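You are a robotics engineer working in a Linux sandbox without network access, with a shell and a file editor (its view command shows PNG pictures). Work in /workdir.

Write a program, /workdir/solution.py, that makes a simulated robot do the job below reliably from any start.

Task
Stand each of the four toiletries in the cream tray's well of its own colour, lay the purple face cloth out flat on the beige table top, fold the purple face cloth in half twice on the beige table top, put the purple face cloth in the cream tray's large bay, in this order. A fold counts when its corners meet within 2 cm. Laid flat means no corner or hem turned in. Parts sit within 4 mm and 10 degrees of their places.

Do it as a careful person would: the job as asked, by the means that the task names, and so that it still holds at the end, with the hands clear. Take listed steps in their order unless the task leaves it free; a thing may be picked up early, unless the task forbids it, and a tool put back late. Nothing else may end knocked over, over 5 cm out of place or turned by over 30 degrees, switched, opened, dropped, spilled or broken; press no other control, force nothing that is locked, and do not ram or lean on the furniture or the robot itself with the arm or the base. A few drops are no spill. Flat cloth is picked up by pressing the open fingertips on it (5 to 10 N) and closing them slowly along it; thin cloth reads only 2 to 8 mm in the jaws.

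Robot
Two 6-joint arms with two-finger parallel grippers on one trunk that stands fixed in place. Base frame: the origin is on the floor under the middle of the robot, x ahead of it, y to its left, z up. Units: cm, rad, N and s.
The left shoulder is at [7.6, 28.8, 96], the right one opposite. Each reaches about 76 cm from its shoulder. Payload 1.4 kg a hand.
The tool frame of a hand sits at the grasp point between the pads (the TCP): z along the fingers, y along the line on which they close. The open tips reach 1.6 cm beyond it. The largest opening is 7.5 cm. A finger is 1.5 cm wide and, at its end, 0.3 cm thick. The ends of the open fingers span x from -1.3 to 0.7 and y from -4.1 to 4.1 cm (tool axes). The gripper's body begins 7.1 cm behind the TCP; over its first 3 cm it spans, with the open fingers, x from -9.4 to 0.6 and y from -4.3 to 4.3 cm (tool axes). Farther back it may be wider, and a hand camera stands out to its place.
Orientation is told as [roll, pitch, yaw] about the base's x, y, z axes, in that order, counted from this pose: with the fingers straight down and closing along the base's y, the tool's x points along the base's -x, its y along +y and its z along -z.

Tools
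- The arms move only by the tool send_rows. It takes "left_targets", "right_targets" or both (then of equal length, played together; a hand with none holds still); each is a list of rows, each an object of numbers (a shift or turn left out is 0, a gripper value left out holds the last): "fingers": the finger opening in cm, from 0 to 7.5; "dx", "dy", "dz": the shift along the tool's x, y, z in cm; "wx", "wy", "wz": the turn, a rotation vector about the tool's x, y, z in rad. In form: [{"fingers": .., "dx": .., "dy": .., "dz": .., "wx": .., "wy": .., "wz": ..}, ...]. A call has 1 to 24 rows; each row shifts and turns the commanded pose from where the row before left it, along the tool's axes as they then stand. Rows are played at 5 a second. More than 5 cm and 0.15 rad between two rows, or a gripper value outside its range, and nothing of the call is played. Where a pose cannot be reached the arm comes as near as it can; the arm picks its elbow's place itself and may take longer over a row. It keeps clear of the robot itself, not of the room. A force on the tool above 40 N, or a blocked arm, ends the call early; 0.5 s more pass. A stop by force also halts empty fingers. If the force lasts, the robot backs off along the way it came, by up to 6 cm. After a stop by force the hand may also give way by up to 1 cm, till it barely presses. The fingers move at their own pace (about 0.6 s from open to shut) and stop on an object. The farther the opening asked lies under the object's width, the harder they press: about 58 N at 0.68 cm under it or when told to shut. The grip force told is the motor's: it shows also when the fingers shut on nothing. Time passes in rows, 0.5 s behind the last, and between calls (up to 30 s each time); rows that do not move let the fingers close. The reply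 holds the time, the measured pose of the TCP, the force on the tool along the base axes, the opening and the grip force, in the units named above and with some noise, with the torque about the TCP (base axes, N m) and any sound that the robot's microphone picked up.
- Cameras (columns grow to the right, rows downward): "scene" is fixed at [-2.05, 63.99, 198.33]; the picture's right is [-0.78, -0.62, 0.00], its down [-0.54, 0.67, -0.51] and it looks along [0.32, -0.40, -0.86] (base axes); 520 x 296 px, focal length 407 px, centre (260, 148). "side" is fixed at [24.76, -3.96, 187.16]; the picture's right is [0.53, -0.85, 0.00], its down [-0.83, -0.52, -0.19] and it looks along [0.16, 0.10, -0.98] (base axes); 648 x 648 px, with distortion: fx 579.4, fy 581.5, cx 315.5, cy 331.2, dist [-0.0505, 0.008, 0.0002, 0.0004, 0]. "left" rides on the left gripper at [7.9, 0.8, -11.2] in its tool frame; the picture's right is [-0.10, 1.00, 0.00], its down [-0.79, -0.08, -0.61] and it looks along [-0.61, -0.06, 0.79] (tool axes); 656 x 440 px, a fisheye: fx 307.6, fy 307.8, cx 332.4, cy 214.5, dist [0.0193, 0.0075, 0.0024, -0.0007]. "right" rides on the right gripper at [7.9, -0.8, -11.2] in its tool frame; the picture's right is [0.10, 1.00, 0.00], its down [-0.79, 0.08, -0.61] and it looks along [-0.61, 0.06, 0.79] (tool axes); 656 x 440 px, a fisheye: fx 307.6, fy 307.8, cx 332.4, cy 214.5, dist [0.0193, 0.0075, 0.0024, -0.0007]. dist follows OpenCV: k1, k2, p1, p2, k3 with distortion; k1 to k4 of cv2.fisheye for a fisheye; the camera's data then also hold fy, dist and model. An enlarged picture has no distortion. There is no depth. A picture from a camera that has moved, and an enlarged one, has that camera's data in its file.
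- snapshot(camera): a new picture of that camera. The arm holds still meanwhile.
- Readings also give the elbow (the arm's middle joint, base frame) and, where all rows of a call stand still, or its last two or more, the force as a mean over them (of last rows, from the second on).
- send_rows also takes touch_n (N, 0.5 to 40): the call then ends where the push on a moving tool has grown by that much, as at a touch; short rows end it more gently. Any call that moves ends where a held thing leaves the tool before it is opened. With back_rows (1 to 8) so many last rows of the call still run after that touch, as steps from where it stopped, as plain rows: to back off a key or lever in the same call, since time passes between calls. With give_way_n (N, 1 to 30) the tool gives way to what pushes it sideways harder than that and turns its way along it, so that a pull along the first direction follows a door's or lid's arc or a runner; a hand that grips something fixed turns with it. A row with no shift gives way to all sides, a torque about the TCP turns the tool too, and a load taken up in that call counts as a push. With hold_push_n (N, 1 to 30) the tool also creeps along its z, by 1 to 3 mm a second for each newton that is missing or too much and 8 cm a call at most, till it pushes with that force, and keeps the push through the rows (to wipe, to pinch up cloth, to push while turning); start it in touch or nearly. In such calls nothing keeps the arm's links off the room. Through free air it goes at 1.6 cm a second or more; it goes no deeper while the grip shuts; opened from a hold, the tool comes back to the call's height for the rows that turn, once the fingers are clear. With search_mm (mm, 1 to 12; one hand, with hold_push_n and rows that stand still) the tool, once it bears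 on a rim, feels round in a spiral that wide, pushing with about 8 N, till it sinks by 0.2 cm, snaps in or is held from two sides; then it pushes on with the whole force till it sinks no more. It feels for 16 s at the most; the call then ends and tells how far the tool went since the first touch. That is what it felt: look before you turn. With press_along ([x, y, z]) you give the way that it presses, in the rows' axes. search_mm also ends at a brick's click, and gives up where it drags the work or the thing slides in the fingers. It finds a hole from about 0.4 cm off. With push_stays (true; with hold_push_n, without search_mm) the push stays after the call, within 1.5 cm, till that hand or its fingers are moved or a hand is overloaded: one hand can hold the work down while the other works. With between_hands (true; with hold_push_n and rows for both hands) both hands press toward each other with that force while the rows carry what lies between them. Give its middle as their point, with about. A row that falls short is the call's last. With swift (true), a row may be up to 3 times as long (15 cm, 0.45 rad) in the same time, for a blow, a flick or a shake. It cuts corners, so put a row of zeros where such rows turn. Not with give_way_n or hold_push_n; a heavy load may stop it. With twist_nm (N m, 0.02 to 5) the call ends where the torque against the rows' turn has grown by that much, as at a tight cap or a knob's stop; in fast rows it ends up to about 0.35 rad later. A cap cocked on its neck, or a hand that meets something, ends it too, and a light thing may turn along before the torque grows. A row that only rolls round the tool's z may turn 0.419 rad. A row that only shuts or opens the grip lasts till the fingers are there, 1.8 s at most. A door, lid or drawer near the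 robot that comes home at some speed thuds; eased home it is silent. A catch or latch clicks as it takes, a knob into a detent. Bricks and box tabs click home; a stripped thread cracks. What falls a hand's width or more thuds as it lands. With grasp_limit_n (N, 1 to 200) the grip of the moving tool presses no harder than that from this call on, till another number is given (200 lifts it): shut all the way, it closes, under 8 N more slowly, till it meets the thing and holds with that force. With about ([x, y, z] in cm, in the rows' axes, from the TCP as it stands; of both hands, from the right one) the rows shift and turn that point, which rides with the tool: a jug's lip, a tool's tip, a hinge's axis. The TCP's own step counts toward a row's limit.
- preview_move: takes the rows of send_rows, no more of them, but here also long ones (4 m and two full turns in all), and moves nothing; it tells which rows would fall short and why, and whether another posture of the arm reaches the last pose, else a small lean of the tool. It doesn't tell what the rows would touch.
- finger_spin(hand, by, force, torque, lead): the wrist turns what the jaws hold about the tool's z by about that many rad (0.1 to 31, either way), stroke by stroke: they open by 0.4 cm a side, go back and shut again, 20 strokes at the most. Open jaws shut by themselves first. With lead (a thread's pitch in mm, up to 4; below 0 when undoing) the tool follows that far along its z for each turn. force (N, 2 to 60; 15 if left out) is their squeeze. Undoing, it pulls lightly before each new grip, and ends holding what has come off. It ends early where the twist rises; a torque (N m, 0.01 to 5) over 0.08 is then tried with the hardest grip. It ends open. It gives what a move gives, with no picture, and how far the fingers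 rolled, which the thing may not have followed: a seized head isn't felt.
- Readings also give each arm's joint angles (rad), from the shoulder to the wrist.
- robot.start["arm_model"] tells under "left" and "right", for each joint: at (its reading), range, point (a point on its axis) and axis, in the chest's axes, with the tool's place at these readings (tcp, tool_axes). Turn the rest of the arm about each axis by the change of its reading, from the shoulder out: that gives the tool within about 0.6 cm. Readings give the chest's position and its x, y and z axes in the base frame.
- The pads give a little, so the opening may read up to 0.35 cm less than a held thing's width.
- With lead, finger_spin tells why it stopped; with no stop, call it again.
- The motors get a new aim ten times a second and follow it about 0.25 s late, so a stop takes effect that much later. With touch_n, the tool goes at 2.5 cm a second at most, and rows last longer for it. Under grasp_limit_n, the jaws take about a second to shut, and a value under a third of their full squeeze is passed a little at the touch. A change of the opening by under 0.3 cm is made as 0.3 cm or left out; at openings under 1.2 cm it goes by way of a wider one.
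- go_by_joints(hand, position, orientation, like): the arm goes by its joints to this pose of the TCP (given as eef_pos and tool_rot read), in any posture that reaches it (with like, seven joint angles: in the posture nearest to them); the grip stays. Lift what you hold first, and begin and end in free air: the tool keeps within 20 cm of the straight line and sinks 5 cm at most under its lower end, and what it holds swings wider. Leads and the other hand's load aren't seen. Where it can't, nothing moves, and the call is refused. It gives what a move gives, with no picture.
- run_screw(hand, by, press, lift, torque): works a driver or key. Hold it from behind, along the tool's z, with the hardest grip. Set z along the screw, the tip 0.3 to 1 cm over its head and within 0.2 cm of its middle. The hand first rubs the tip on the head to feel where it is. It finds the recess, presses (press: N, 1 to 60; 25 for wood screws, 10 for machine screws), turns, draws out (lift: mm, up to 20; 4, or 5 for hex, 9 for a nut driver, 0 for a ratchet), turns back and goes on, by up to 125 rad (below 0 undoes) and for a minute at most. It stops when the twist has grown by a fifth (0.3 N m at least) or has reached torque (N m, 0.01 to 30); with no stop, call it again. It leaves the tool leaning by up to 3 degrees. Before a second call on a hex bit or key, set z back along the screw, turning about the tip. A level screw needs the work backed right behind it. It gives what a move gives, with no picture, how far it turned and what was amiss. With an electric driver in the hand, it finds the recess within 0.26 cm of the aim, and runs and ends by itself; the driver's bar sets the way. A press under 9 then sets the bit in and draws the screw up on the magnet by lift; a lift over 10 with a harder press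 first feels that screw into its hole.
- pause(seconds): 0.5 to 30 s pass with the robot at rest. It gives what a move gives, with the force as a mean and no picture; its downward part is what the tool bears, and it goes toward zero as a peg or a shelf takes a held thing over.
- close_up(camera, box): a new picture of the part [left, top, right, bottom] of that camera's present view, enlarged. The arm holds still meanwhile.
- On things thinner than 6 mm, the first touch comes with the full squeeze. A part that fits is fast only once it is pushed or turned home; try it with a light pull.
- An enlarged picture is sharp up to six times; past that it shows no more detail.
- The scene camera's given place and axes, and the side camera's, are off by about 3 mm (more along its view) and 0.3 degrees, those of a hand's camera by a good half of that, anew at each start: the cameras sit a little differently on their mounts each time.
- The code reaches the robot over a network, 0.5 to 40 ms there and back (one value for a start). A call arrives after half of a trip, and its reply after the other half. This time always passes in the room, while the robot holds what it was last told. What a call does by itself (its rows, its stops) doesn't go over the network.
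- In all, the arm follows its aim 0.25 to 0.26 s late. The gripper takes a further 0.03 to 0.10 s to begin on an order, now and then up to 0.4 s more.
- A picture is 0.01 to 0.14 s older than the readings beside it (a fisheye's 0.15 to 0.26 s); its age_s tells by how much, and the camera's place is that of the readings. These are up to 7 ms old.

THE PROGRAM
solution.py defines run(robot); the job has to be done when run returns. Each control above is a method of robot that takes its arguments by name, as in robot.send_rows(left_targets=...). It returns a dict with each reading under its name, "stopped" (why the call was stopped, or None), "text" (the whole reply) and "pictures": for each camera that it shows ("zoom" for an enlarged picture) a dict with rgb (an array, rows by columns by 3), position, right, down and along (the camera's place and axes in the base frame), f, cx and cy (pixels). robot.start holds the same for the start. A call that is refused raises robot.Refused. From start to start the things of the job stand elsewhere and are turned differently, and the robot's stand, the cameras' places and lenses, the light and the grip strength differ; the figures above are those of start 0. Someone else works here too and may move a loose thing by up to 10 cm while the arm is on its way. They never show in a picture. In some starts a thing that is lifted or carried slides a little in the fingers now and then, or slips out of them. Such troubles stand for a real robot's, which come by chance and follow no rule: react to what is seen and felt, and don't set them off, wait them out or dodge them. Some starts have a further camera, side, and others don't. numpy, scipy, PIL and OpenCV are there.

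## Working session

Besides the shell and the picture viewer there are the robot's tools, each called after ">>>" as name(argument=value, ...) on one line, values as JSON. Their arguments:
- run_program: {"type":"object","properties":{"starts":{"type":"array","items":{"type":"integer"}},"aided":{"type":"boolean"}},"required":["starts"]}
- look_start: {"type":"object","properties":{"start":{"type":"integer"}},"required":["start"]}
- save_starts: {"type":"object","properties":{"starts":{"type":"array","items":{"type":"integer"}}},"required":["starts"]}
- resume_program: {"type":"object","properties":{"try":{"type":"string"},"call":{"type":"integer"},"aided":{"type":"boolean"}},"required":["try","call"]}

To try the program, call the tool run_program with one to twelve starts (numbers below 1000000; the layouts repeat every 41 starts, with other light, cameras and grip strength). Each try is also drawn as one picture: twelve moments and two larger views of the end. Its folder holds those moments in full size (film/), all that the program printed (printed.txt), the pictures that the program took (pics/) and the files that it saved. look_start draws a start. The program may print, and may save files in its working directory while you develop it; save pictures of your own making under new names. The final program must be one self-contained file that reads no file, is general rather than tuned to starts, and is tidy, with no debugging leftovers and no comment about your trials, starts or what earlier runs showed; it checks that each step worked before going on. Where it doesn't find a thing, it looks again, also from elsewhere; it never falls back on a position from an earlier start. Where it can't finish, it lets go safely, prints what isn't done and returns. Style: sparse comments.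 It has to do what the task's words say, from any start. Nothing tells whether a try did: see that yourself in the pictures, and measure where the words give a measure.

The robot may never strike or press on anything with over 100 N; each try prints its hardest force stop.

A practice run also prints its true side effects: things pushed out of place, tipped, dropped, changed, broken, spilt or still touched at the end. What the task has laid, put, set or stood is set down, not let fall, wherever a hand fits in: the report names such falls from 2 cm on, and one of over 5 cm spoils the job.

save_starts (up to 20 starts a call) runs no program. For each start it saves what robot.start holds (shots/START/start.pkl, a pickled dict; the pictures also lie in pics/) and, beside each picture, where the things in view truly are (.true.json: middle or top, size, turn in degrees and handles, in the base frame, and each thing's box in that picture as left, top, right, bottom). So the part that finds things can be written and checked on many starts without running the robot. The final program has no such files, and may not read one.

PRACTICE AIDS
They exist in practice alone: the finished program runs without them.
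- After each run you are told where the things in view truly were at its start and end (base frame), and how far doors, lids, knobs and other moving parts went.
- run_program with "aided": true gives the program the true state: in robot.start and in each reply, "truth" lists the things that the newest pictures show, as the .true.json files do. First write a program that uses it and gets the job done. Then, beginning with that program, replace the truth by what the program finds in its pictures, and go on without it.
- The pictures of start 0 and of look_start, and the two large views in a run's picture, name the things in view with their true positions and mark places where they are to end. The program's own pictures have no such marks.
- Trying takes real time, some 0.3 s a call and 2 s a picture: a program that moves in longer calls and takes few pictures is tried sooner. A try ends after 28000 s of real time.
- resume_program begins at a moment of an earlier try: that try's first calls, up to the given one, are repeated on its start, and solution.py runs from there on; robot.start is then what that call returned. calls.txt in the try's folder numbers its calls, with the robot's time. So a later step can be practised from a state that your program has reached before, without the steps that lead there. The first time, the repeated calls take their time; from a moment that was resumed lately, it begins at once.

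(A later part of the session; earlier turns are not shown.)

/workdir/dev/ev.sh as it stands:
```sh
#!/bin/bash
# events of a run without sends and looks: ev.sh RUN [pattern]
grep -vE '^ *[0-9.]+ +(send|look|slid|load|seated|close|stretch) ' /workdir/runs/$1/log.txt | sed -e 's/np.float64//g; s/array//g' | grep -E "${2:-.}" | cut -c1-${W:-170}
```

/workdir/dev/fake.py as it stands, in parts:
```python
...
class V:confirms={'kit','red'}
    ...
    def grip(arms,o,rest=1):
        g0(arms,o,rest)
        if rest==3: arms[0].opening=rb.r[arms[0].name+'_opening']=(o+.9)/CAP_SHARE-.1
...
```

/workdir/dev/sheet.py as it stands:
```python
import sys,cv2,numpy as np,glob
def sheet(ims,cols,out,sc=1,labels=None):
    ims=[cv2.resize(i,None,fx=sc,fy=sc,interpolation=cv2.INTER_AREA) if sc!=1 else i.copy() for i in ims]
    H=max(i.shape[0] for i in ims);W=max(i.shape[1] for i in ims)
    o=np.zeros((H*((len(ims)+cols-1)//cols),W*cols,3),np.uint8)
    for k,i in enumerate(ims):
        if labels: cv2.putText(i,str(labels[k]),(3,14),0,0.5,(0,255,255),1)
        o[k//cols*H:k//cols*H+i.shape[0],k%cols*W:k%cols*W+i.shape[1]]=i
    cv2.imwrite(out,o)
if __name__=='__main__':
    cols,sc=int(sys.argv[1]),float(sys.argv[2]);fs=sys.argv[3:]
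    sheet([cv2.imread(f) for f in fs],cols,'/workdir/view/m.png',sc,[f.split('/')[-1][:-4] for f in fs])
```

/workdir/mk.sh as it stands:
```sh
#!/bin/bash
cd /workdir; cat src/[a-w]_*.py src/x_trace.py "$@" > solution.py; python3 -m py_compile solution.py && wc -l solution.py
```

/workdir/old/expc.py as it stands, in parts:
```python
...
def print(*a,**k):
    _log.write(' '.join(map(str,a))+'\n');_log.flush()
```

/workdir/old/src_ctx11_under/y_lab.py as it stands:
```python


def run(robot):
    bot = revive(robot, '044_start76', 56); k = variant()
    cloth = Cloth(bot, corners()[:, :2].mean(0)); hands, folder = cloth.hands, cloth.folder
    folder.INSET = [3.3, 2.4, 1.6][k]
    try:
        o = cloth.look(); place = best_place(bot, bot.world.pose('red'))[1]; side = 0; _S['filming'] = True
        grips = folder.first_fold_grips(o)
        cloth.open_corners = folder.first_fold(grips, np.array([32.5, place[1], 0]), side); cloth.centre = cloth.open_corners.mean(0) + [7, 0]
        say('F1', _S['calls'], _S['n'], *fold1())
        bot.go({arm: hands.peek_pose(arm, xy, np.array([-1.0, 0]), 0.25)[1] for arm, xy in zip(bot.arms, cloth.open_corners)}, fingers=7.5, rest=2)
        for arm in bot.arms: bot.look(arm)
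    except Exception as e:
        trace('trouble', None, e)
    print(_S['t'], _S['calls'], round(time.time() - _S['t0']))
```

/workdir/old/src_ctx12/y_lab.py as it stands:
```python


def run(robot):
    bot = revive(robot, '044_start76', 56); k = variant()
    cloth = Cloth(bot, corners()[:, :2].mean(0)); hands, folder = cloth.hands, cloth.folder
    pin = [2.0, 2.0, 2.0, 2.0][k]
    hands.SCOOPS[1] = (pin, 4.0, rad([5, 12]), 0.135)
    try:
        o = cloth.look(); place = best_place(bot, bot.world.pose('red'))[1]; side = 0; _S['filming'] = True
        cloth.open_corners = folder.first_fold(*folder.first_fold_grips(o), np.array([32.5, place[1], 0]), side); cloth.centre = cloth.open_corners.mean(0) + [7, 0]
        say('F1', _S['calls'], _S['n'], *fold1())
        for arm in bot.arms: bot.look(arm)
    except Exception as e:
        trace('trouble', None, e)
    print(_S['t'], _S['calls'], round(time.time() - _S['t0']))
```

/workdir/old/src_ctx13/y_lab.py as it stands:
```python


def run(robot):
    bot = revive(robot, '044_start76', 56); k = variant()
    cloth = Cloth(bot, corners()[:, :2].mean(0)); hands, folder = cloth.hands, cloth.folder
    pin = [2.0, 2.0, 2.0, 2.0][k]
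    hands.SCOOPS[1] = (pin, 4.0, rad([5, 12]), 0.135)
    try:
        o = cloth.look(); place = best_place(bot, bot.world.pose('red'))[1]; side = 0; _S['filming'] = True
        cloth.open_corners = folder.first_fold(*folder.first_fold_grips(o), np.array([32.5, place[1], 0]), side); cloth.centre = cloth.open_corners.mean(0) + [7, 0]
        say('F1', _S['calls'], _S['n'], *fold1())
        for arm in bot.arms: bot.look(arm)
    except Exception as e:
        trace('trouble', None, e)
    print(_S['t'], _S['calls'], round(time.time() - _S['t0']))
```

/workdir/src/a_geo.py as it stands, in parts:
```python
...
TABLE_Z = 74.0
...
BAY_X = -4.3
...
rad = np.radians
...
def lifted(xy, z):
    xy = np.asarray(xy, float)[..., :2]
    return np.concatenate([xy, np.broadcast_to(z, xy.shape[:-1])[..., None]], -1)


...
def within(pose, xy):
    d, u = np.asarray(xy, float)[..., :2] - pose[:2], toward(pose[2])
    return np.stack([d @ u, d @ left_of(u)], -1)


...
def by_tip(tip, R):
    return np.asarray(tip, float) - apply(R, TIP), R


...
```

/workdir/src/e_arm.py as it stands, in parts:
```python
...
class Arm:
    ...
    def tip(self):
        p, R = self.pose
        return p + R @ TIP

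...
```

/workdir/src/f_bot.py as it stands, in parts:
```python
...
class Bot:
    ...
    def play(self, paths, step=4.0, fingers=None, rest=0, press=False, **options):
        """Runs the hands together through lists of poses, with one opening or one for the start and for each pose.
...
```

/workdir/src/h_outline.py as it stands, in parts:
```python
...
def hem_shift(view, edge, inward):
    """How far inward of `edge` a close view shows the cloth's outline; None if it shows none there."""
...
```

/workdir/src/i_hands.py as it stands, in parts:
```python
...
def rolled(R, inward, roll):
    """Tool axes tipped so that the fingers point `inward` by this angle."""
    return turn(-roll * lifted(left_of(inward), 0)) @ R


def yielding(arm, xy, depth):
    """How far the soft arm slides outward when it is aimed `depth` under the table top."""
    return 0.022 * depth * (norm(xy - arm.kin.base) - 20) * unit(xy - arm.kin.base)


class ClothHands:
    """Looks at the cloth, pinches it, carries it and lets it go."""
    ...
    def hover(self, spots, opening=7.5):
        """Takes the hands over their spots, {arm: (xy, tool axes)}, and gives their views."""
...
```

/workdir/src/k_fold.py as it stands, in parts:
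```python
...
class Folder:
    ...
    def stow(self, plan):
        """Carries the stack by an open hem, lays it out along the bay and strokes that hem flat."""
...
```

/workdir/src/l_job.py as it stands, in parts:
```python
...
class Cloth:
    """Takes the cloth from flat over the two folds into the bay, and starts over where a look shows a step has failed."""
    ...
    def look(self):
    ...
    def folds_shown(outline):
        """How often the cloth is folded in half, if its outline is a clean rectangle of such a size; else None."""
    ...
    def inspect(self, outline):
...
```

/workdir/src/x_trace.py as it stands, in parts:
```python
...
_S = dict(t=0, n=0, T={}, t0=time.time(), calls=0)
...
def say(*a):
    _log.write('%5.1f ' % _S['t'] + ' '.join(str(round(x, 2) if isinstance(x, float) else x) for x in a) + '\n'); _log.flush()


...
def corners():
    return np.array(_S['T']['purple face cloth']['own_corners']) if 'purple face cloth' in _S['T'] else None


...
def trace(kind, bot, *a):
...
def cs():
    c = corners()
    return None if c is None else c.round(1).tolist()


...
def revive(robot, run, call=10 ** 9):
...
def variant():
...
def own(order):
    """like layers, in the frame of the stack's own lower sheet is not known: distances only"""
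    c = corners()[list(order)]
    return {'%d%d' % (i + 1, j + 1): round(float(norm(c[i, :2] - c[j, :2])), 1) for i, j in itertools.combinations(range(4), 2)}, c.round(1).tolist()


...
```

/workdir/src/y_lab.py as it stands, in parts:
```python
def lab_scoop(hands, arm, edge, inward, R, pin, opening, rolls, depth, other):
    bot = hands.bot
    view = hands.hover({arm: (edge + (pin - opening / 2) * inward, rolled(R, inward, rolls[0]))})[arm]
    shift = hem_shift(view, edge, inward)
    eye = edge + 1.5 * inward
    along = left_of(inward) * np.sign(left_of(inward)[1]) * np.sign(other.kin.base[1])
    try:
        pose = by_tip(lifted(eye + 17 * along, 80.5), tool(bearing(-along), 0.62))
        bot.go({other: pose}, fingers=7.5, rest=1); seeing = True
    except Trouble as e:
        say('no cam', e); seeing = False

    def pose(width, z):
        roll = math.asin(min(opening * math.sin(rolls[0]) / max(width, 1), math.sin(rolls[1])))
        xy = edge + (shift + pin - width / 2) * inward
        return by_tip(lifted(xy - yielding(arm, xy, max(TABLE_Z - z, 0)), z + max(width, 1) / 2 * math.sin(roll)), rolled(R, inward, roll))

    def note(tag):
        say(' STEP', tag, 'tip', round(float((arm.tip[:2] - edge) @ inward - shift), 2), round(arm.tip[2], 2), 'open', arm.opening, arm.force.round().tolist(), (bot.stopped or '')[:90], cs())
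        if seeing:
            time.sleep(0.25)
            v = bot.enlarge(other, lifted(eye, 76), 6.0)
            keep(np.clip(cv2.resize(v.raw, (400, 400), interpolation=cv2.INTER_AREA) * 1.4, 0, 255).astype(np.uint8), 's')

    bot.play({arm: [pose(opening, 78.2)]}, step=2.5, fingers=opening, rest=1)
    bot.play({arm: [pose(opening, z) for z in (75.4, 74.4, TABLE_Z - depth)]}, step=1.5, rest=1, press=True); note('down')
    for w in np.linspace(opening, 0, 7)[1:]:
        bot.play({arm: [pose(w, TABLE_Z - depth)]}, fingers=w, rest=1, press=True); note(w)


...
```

```bash
cd /workdir; W=230 dev/ev.sh 062_start76 'PLAN|STEP|TROUBLE|cam'; python dev/sheet.py 4 1 runs/062_start76/c*_s.png
```

```text
176.5 PLAN 1.67 left [31.63 -2.78] [ 1.   -0.07] -94 0
176.5 PLAN 2.05 left [31.63 -2.78] [ 1.   -0.07] -94 0
176.5 PLAN 2.19 left [31.63 -2.78] [ 1.   -0.07] -94 0
176.5 PLAN 2.37 left [31.63 -2.78] [ 1.   -0.07] -94 0
192.6  STEP down tip 1.36 76.39 open 5.99 [-1.0, 4.0, 2.0] row 4 (row 4: the arm would meet the other arm; short by 1.0 cm and 0.0 rad) [[30.8, -7.9, 76.1], [33.8, -8.6, 74.3], [32.0, -9.4, 74.5], [30.9, -8.6, 74.4]]
193.9  STEP 5.0 tip 1.33 76.36 open 5.0 [0.0, 2.0, 1.0] row 1 (row 1: the arm would meet the other arm; short by 2.4 cm and 0.07 rad) [[30.8, -7.9, 76.1], [33.8, -8.6, 74.3], [32.0, -9.4, 74.5], [30.9, -8.6, 74.4]]
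195.2  STEP 4.0 tip 1.35 76.33 open 4.0 [0.0, 0.0, 0.0] row 1 (row 1: the arm would meet the other arm; short by 1.2 cm and 0.087 rad) [[30.8, -7.9, 76.1], [33.8, -8.6, 74.3], [32.0, -9.4, 74.5], [30.9, -8.6, 74.4]]
196.9  STEP 3.0 tip 1.32 76.21 open 3.01 [0.0, -1.0, -1.0] row 1 (row 1: the arm would meet the other arm; short by 1.4 cm and 0.087 rad) [[30.8, -7.9, 76.1], [33.8, -8.6, 74.3], [32.0, -9.4, 74.5], [30.9, -8.6, 74.4]]
198.7  STEP 2.0 tip 1.3 76.21 open 2.0 [1.0, -0.0, 0.0] row 1 (row 1: the arm would meet the other arm; short by 1.5 cm and 0.087 rad) [[30.8, -7.8, 76.3], [33.8, -8.6, 74.3], [32.0, -9.4, 74.5], [30.9, -8.6, 74.4]]
200.0  STEP 1.0 tip 1.32 76.21 open 1.01 [-0.0, -0.0, -0.0] row 1 (row 1: the arm would meet the other arm; short by 1.8 cm and 0.087 rad) [[30.9, -7.6, 76.4], [33.8, -8.6, 74.3], [32.0, -9.4, 74.5], [30.9, -8.6, 74.5]]
201.8  STEP 0.0 tip 1.31 76.23 open 0.29 [1.0, 0.0, 1.0] row 1 (row 1: the arm would meet the other arm; short by 1.9 cm and 0.087 rad) [[31.2, -7.5, 77.3], [33.7, -8.6, 74.3], [32.0, -9.4, 74.5], [30.8, -8.5, 74.5]]
```

View /workdir/view/m.png

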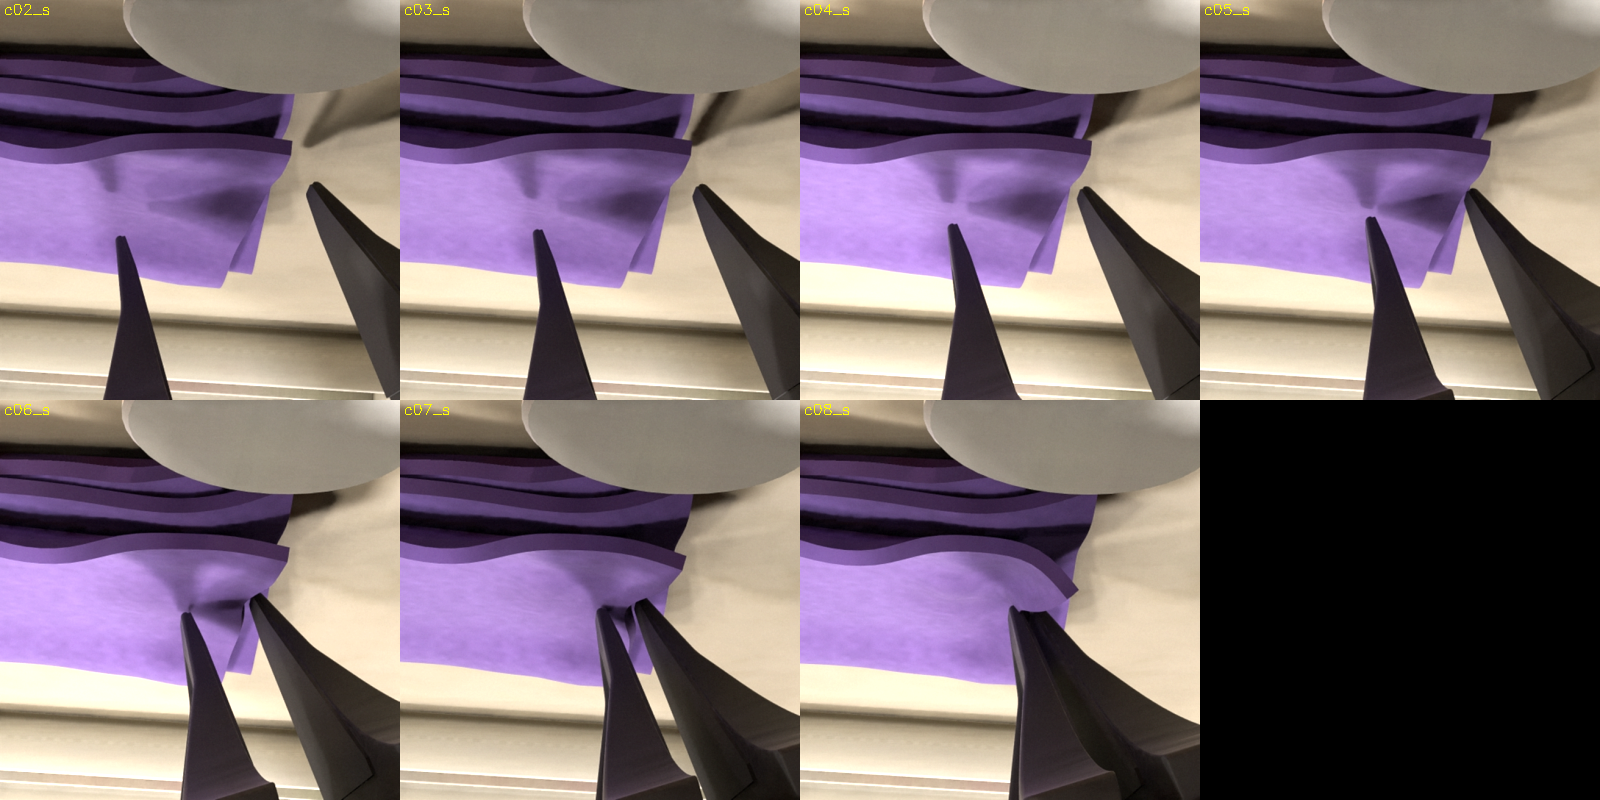

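```bash
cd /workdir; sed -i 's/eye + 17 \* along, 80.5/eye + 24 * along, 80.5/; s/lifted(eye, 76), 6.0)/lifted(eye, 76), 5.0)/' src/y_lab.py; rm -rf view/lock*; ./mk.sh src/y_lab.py
```

```text
2698 solution.py
```

>>> resume_program(try="061_start76", call=98, aided=true)

```text
start 76: the program ran to its end; ended at 203 s after 30 calls; force stops 1, the hardest at 40 N; side effects: kit gel is still touched; kit cloth is still touched; picture: runs/063_start76/film.png
truly, at the start (base frame, cm): cream shower kit tray middle [39.2, 40.5, 75.7], turned -92.0 degrees; shower gel bottle middle [36.5, -30.9, 79.8], turned -109.0 degrees; shampoo bottle middle [39.0, -23.3, 79.3], turned -109.0 degrees; hand cream jar middle [31.4, -20.8, 76.9], turned -109.0 degrees; deodorant stick middle [28.9, -28.3, 78.1], turned -109.0 degrees; purple face cloth middle [58.8, -30.9, 75.8], its own corners [[58.9, -29.1, 74.3], [70.1, -24.6, 74.3], [53.0, -39.1, 74.3], [43.4, -26.6, 74.4]], 40% lying open; beige table top top [59.5, 18.0, 74.0], turned -90.0 degrees; cream tray's large bay top [39.4, 44.8, 74.4], turned -92.0 degrees; red toiletry tray middle [34.0, -25.8, 74.6], turned -109.0 degrees; glass cleaner spray middle [42.8, -59.0, 99.0], turned -6.0 degrees; glass cleaner trigger middle [39.4, -58.6, 108.2], turned to -0.0 degrees (shut 0.0, open 20.0); sanitiser trigger middle [52.4, -57.8, 108.2], turned to -0.0 degrees (shut 0.0, open 20.0); sanitiser spray middle [55.8, -58.1, 99.0], turned -5.0 degrees
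truly, at the end (base frame, cm): cream shower kit tray middle [39.2, 40.5, 75.7], turned -92.0 degrees; shower gel bottle middle [36.5, -32.0, 80.1], turned -109.0 degrees; shampoo bottle middle [39.0, -23.3, 79.3], turned -109.0 degrees; hand cream jar middle [31.4, -20.8, 76.9], turned -109.0 degrees; deodorant stick middle [28.9, -28.3, 78.1], turned -109.0 degrees; purple face cloth middle [41.2, -2.1, 75.3], its own corners [[33.9, -8.1, 77.9], [36.4, -8.6, 74.3], [34.8, -9.4, 74.5], [33.6, -8.0, 74.3]], 25% lying open; beige table top top [59.5, 18.0, 74.0], turned -90.0 degrees; cream tray's large bay top [39.4, 44.8, 74.4], turned -92.0 degrees; red toiletry tray middle [34.0, -25.8, 74.6], turned -109.0 degrees; glass cleaner spray middle [42.8, -59.0, 99.0], turned -6.0 degrees; sanitiser spray middle [55.8, -58.1, 99.0], turned -5.0 degrees; glass cleaner trigger middle [39.4, -58.6, 108.2], turned to -0.0 degrees (shut 0.0, open 20.0); descaler spray middle [43.4, -68.5, 99.0], turned 13.0 degrees
truly, parts that move: glass cleaner trigger turns from 0 (shut) to 20 (open) degrees: -0 at the start, -0 to -0 on the way, -0 at the end; sanitiser trigger turns from 0 (shut) to 20 (open) degrees: -0 at the start, -0 to -0 on the way, -0 at the end; descaler trigger turns from 0 (shut) to 20 (open) degrees: -0 at the start, -0 to -0 on the way, -0 at the end; degreaser trigger turns from 0 (shut) to 20 (open) degrees: -0 at the start, -0 to -0 on the way, -0 at the end
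203.0 30 102
```

```bash
cd /workdir; W=200 dev/ev.sh 063_start76 'STEP|TROUBLE|cam'; python dev/sheet.py 4 0.85 runs/063_start76/c*_s.png
```

```text
194.2  STEP down tip 1.4 75.32 open 5.99 [-1.0, -0.0, 7.0]  [[30.8, -7.9, 76.1], [33.8, -8.6, 74.3], [32.0, -9.4, 74.5], [30.9, -8.6, 74.4]]
195.6  STEP 5.0 tip 1.33 75.31 open 4.99 [-3.0, -1.0, 6.0]  [[30.7, -7.9, 76.2], [33.8, -8.6, 74.3], [32.0, -9.4, 74.5], [30.8, -8.6, 74.4]]
197.1  STEP 4.0 tip 1.37 75.31 open 4.0 [-4.0, -0.0, 9.0]  [[30.7, -7.9, 76.4], [33.7, -8.6, 74.3], [32.0, -9.4, 74.5], [30.8, -8.6, 74.4]]
198.7  STEP 3.0 tip 1.59 75.23 open 2.99 [-1.0, -1.0, 0.0] stopped in row 2 (left hand): the force on the tool passed its limit at 40 N (the readings [[30.7, -7.9, 76.4], [33.7, -8.6, 74.3], [32.0, -9
200.1  STEP 2.0 tip 3.39 74.83 open 2.03 [-2.0, -1.0, 6.0]  [[32.3, -7.9, 77.4], [35.1, -8.9, 74.3], [33.4, -9.7, 74.5], [32.1, -8.5, 74.3]]
201.5  STEP 1.0 tip 4.37 74.96 open 1.26 [-2.0, 3.0, 6.0]  [[33.1, -7.9, 77.6], [36.0, -8.8, 74.3], [34.2, -9.6, 74.5], [32.9, -8.2, 74.3]]
203.0  STEP 0.0 tip 5.05 75.13 open 0.68 [-1.0, 1.0, 7.0]  [[33.9, -8.1, 77.9], [36.4, -8.6, 74.3], [34.8, -9.4, 74.5], [33.6, -8.0, 74.3]]
```

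View /workdir/view/m.png

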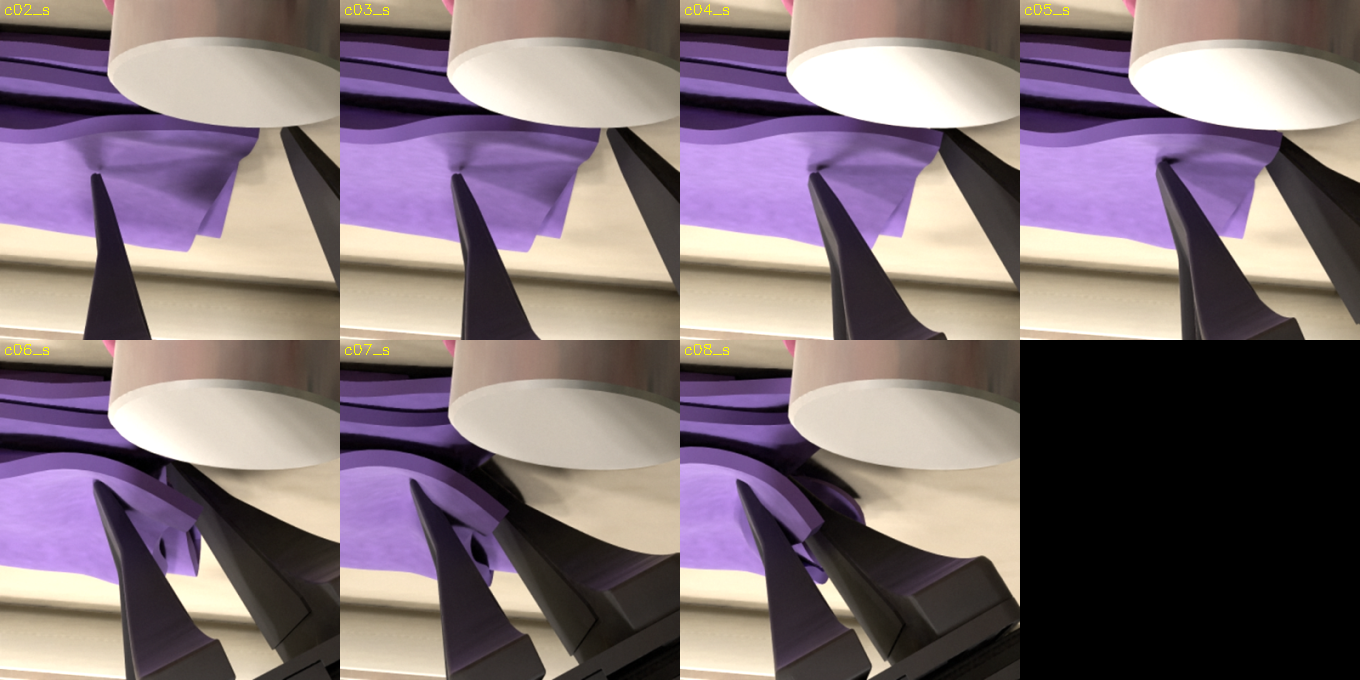

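```bash
cd /workdir && cat > src/y_lab.py <<'E'


def lab_scoop(self, arm, edge, inward, R, layers):
    bot = self.bot
    gap, advance, opening, rolls, depth = _S['v']

    def pose(width, z, shift):
        roll = math.asin(min(opening * math.sin(rolls[0]) / max(width, 1), math.sin(rolls[1])))
        xy = edge + (shift - gap + width / 2 * math.cos(roll) + advance * (1 - width / opening)) * inward
        return by_tip(lifted(xy - yielding(arm, xy, max(TABLE_Z - z, 0)), z + max(width, 1) / 2 * math.sin(roll)), rolled(R, inward, roll))

    view = self.hover({arm: (edge + (opening / 2 - gap) * inward, rolled(R, inward, rolls[0]))})[arm]
    shift = hem_shift(view, edge, inward)

    def note(tag):
        say(' STEP', tag, 'tip', round(float((arm.tip[:2] - edge) @ inward - shift), 2), round(arm.tip[2], 2), 'open', arm.opening, arm.force.round().tolist(), (bot.stopped or '')[:70], cs())

    bot.play({arm: [pose(opening, 78.2, shift)]}, step=2.5, fingers=opening, rest=1)
    bot.play({arm: [pose(opening, z, shift) for z in (75.4, 74.4, TABLE_Z - depth)]}, step=1.5, rest=1, press=True); note('down')
    widths = np.linspace(opening, 0, 9)
    if not bot.play({arm: [pose(w, TABLE_Z - depth, shift) for w in widths[1:]]}, fingers=widths, rest=3, press=True):
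        note('stopped')
        bot.grip([arm], 0.0, 2)
    note('shut')


def run(robot):
    bot = revive(robot, '061_start76', 42); k = variant()
    _S['v'] = [(0.8, 0.5, 6.0, rad([20, 30]), 1.0), (0.8, 0.5, 7.0, rad([14, 20]), 1.0)][k]
    ClothHands.scoop = lab_scoop; ClothHands.SCOOPS[4] = (4.4, _S['v'][2], _S['v'][3])
    cloth = Cloth(bot, corners()[:, :2].mean(0) + [7, 7]); hands, folder = cloth.hands, cloth.folder
    try:
        o = cloth.look(); cloth.folds = 2; cloth.open_corners = corners()[:1, :2]
        say('BEFORE', *own((1, 2, 3, 0)))
        cloth.stow(o)
        o = cloth.look(); cloth.folds_shown(o)
        say('AFTER', *own((1, 2, 3, 0)))
        local = within(bot.world.pose('kit'), o.ring) - [BAY_X, 0]; say('BAY', np.percentile(local, [3, 97], axis=0).tolist())
        cloth.inspect(o)
    except Exception as e:
        trace('trouble', None, e)
    print(_S['t'], _S['calls'], round(time.time() - _S['t0']))
E
rm -rf view/lock*; ./mk.sh src/y_lab.py
```

```text
2696 solution.py
```

>>> resume_program(try="061_start76", call=98, aided=true)

```text
start 76: the program ran to its end; ended at 220 s after 23 calls; force stops 0; side effects: none; picture: runs/064_start76/film.png
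truly, at the start (base frame, cm): cream shower kit tray middle [39.2, 40.5, 75.7], turned -92.0 degrees; shower gel bottle middle [36.5, -30.9, 79.8], turned -109.0 degrees; shampoo bottle middle [39.0, -23.3, 79.3], turned -109.0 degrees; hand cream jar middle [31.4, -20.8, 76.9], turned -109.0 degrees; deodorant stick middle [28.9, -28.3, 78.1], turned -109.0 degrees; purple face cloth middle [58.8, -30.9, 75.8], its own corners [[58.9, -29.1, 74.3], [70.1, -24.6, 74.3], [53.0, -39.1, 74.3], [43.4, -26.6, 74.4]], 40% lying open; beige table top top [59.5, 18.0, 74.0], turned -90.0 degrees; cream tray's large bay top [39.4, 44.8, 74.4], turned -92.0 degrees; red toiletry tray middle [34.0, -25.8, 74.6], turned -109.0 degrees; glass cleaner spray middle [42.8, -59.0, 99.0], turned -6.0 degrees; glass cleaner trigger middle [39.4, -58.6, 108.2], turned to -0.0 degrees (shut 0.0, open 20.0); sanitiser trigger middle [52.4, -57.8, 108.2], turned to -0.0 degrees (shut 0.0, open 20.0); sanitiser spray middle [55.8, -58.1, 99.0], turned -5.0 degrees
truly, at the end (base frame, cm): cream shower kit tray middle [39.2, 40.5, 75.7], turned -92.0 degrees; shower gel bottle middle [36.5, -30.9, 79.8], turned -109.0 degrees; shampoo bottle middle [39.0, -23.3, 79.3], turned -109.0 degrees; hand cream jar middle [31.4, -20.8, 76.9], turned -109.0 degrees; deodorant stick middle [28.9, -28.3, 78.1], turned -109.0 degrees; purple face cloth middle [42.6, 47.2, 76.3], its own corners [[37.1, 38.7, 75.3], [33.1, 47.0, 75.2], [40.6, 37.9, 74.7], [38.6, 38.2, 74.7]], 27% lying open; beige table top top [59.5, 18.0, 74.0], turned -90.0 degrees; cream tray's large bay top [39.4, 44.8, 74.4], turned -92.0 degrees; glass cleaner trigger middle [39.4, -58.6, 108.2], turned to -0.0 degrees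 (shut 0.0, open 20.0); glass cleaner spray middle [42.8, -59.0, 99.0], turned -6.0 degrees; descaler spray middle [43.4, -68.5, 99.0], turned 13.0 degrees; red toiletry tray middle [34.0, -25.8, 74.6], turned -109.0 degrees; sanitiser trigger middle [52.4, -57.8, 108.2], turned to -0.0 degrees (shut 0.0, open 20.0); leaflet middle [76.5, 20.6, 87.3], turned -84.0 degrees; sanitiser spray middle [55.8, -58.1, 99.0], turned -5.0 degrees; toilet gel bottle middle [44.7, -78.9, 97.4], turned 15.0 degrees
truly, parts that move: glass cleaner trigger turns from 0 (shut) to 20 (open) degrees: -0 at the start, -0 to -0 on the way, -0 at the end; sanitiser trigger turns from 0 (shut) to 20 (open) degrees: -0 at the start, -0 to -0 on the way, -0 at the end; descaler trigger turns from 0 (shut) to 20 (open) degrees: -0 at the start, -0 to -0 on the way, -0 at the end; degreaser trigger turns from 0 (shut) to 20 (open) degrees: -0 at the start, -0 to -0 on the way, -0 at the end
219.6 23 144
```

>>> resume_program(try="061_start76", call=98, aided=true)

```text
start 76: the program ran to its end; ended at 214 s after 21 calls; force stops 0; side effects: none; picture: runs/065_start76/film.png
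truly, at the start (base frame, cm): cream shower kit tray middle [39.2, 40.5, 75.7], turned -92.0 degrees; shower gel bottle middle [36.5, -30.9, 79.8], turned -109.0 degrees; shampoo bottle middle [39.0, -23.3, 79.3], turned -109.0 degrees; hand cream jar middle [31.4, -20.8, 76.9], turned -109.0 degrees; deodorant stick middle [28.9, -28.3, 78.1], turned -109.0 degrees; purple face cloth middle [58.8, -30.9, 75.8], its own corners [[58.9, -29.1, 74.3], [70.1, -24.6, 74.3], [53.0, -39.1, 74.3], [43.4, -26.6, 74.4]], 40% lying open; beige table top top [59.5, 18.0, 74.0], turned -90.0 degrees; cream tray's large bay top [39.4, 44.8, 74.4], turned -92.0 degrees; red toiletry tray middle [34.0, -25.8, 74.6], turned -109.0 degrees; glass cleaner spray middle [42.8, -59.0, 99.0], turned -6.0 degrees; glass cleaner trigger middle [39.4, -58.6, 108.2], turned to -0.0 degrees (shut 0.0, open 20.0); sanitiser trigger middle [52.4, -57.8, 108.2], turned to -0.0 degrees (shut 0.0, open 20.0); sanitiser spray middle [55.8, -58.1, 99.0], turned -5.0 degrees
truly, at the end (base frame, cm): cream shower kit tray middle [39.2, 40.5, 75.7], turned -92.0 degrees; shower gel bottle middle [36.5, -30.9, 79.8], turned -109.0 degrees; shampoo bottle middle [39.0, -23.3, 79.3], turned -109.0 degrees; hand cream jar middle [31.4, -20.8, 76.9], turned -109.0 degrees; deodorant stick middle [28.9, -28.3, 78.1], turned -109.0 degrees; purple face cloth middle [37.0, 44.8, 76.0], its own corners [[28.9, 38.9, 75.9], [33.7, 38.6, 75.4], [33.8, 38.4, 74.7], [29.2, 38.2, 74.7]], 26% lying open; beige table top top [59.5, 18.0, 74.0], turned -90.0 degrees; cream tray's large bay top [39.4, 44.8, 74.4], turned -92.0 degrees; glass cleaner trigger middle [39.4, -58.6, 108.2], turned to -0.0 degrees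 (shut 0.0, open 20.0); glass cleaner spray middle [42.8, -59.0, 99.0], turned -6.0 degrees; descaler spray middle [43.4, -68.5, 99.0], turned 13.0 degrees; red toiletry tray middle [34.0, -25.8, 74.6], turned -109.0 degrees; sanitiser trigger middle [52.4, -57.8, 108.2], turned to -0.0 degrees (shut 0.0, open 20.0); sanitiser spray middle [55.8, -58.1, 99.0], turned -5.0 degrees; toilet gel bottle middle [44.7, -78.9, 97.4], turned 15.0 degrees
truly, parts that move: glass cleaner trigger turns from 0 (shut) to 20 (open) degrees: -0 at the start, -0 to -0 on the way, -0 at the end; sanitiser trigger turns from 0 (shut) to 20 (open) degrees: -0 at the start, -0 to -0 on the way, -0 at the end; descaler trigger turns from 0 (shut) to 20 (open) degrees: -0 at the start, -0 to -0 on the way, -0 at the end; degreaser trigger turns from 0 (shut) to 20 (open) degrees: -0 at the start, -0 to -0 on the way, -0 at the end
213.6 21 157
```

```bash
cd /workdir; for r in 064 065; do W=220 dev/ev.sh ${r}_start76 'STEP|TROUBLE|BEFORE|AFTER|BAY|laid|shape'; done; python dev/sheet.py 4 1.2 runs/06[45]_start76/c*_o.png
```

```text
176.3 BEFORE {'12': 2.0, '13': 2.9, '14': 3.1, '23': 1.4, '24': 1.9, '34': 0.7} [[33.8, -8.6, 74.3], [32.0, -9.4, 74.5], [30.9, -8.6, 74.4], [30.8, -7.9, 76.1]]
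186.5  STEP down tip 1.97 75.35 open 5.99 [-1.0, -1.0, 7.0]  [[30.8, -7.9, 76.1], [33.8, -8.6, 74.3], [32.0, -9.4, 74.5], [30.9, -8.6, 74.4]]
194.1  STEP shut tip 0.89 75.02 open 0.76 [1.0, -1.0, 6.0]  [[30.5, -7.6, 76.1], [33.6, -8.5, 74.3], [31.8, -9.3, 74.5], [30.5, -8.1, 74.3]]
206.8  laid [('l', [0.5, 0.2, 76.5])] [[37.3, 38.8, 76.7], [33.1, 47.0, 75.2], [40.7, 37.9, 74.7], [38.7, 38.2, 75.0]]
216.2 shape 20 [ 9.62 16.15 17.64 20.31] [2.82 0.31 0.13 0.75] 0.28
216.2 AFTER {'12': 11.8, '13': 10.4, '14': 9.2, '23': 2.0, '24': 3.6, '34': 1.6} [[33.1, 47.0, 75.2], [40.6, 37.9, 74.7], [38.6, 38.2, 74.7], [37.1, 38.7, 75.3]]
216.2 BAY [[-10.392502081931461, -6.454028970996332], [6.401040329301025, 12.029442140230822]]
176.4 BEFORE {'12': 2.0, '13': 2.9, '14': 3.1, '23': 1.4, '24': 1.9, '34': 0.7} [[33.8, -8.6, 74.3], [32.0, -9.4, 74.5], [30.9, -8.6, 74.4], [30.8, -7.9, 76.1]]
186.8  STEP down tip 2.6 75.1 open 6.98 [2.0, -4.0, 7.0]  [[30.7, -7.8, 76.1], [33.7, -8.6, 74.3], [32.0, -9.4, 74.5], [30.8, -8.5, 74.4]]
190.2  STEP shut tip 1.71 75.28 open 1.01 [2.0, -1.0, 6.0]  [[30.7, -8.0, 77.2], [32.2, -8.5, 74.8], [30.6, -9.2, 75.0], [30.2, -8.0, 74.7]]
202.7  laid [('l', [1.1, 0.4, 77.2])] [[37.0, 38.8, 77.9], [39.0, 38.8, 76.4], [37.7, 37.8, 76.1], [36.7, 39.0, 75.9]]
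210.7 shape 18 [13.91 14.02 15.35 16.16] [1.78 0.65 1.37 0.38] 0.25
210.7 AFTER {'12': 0.2, '13': 4.5, '14': 4.8, '23': 4.6, '24': 4.9, '34': 0.8} [[33.7, 38.6, 75.4], [33.8, 38.4, 74.7], [29.2, 38.2, 74.7], [28.9, 38.9, 75.9]]
210.7 BAY [[-7.681942824549154, -10.32134409060182], [7.424350701202584, 5.711394938332466]]
```

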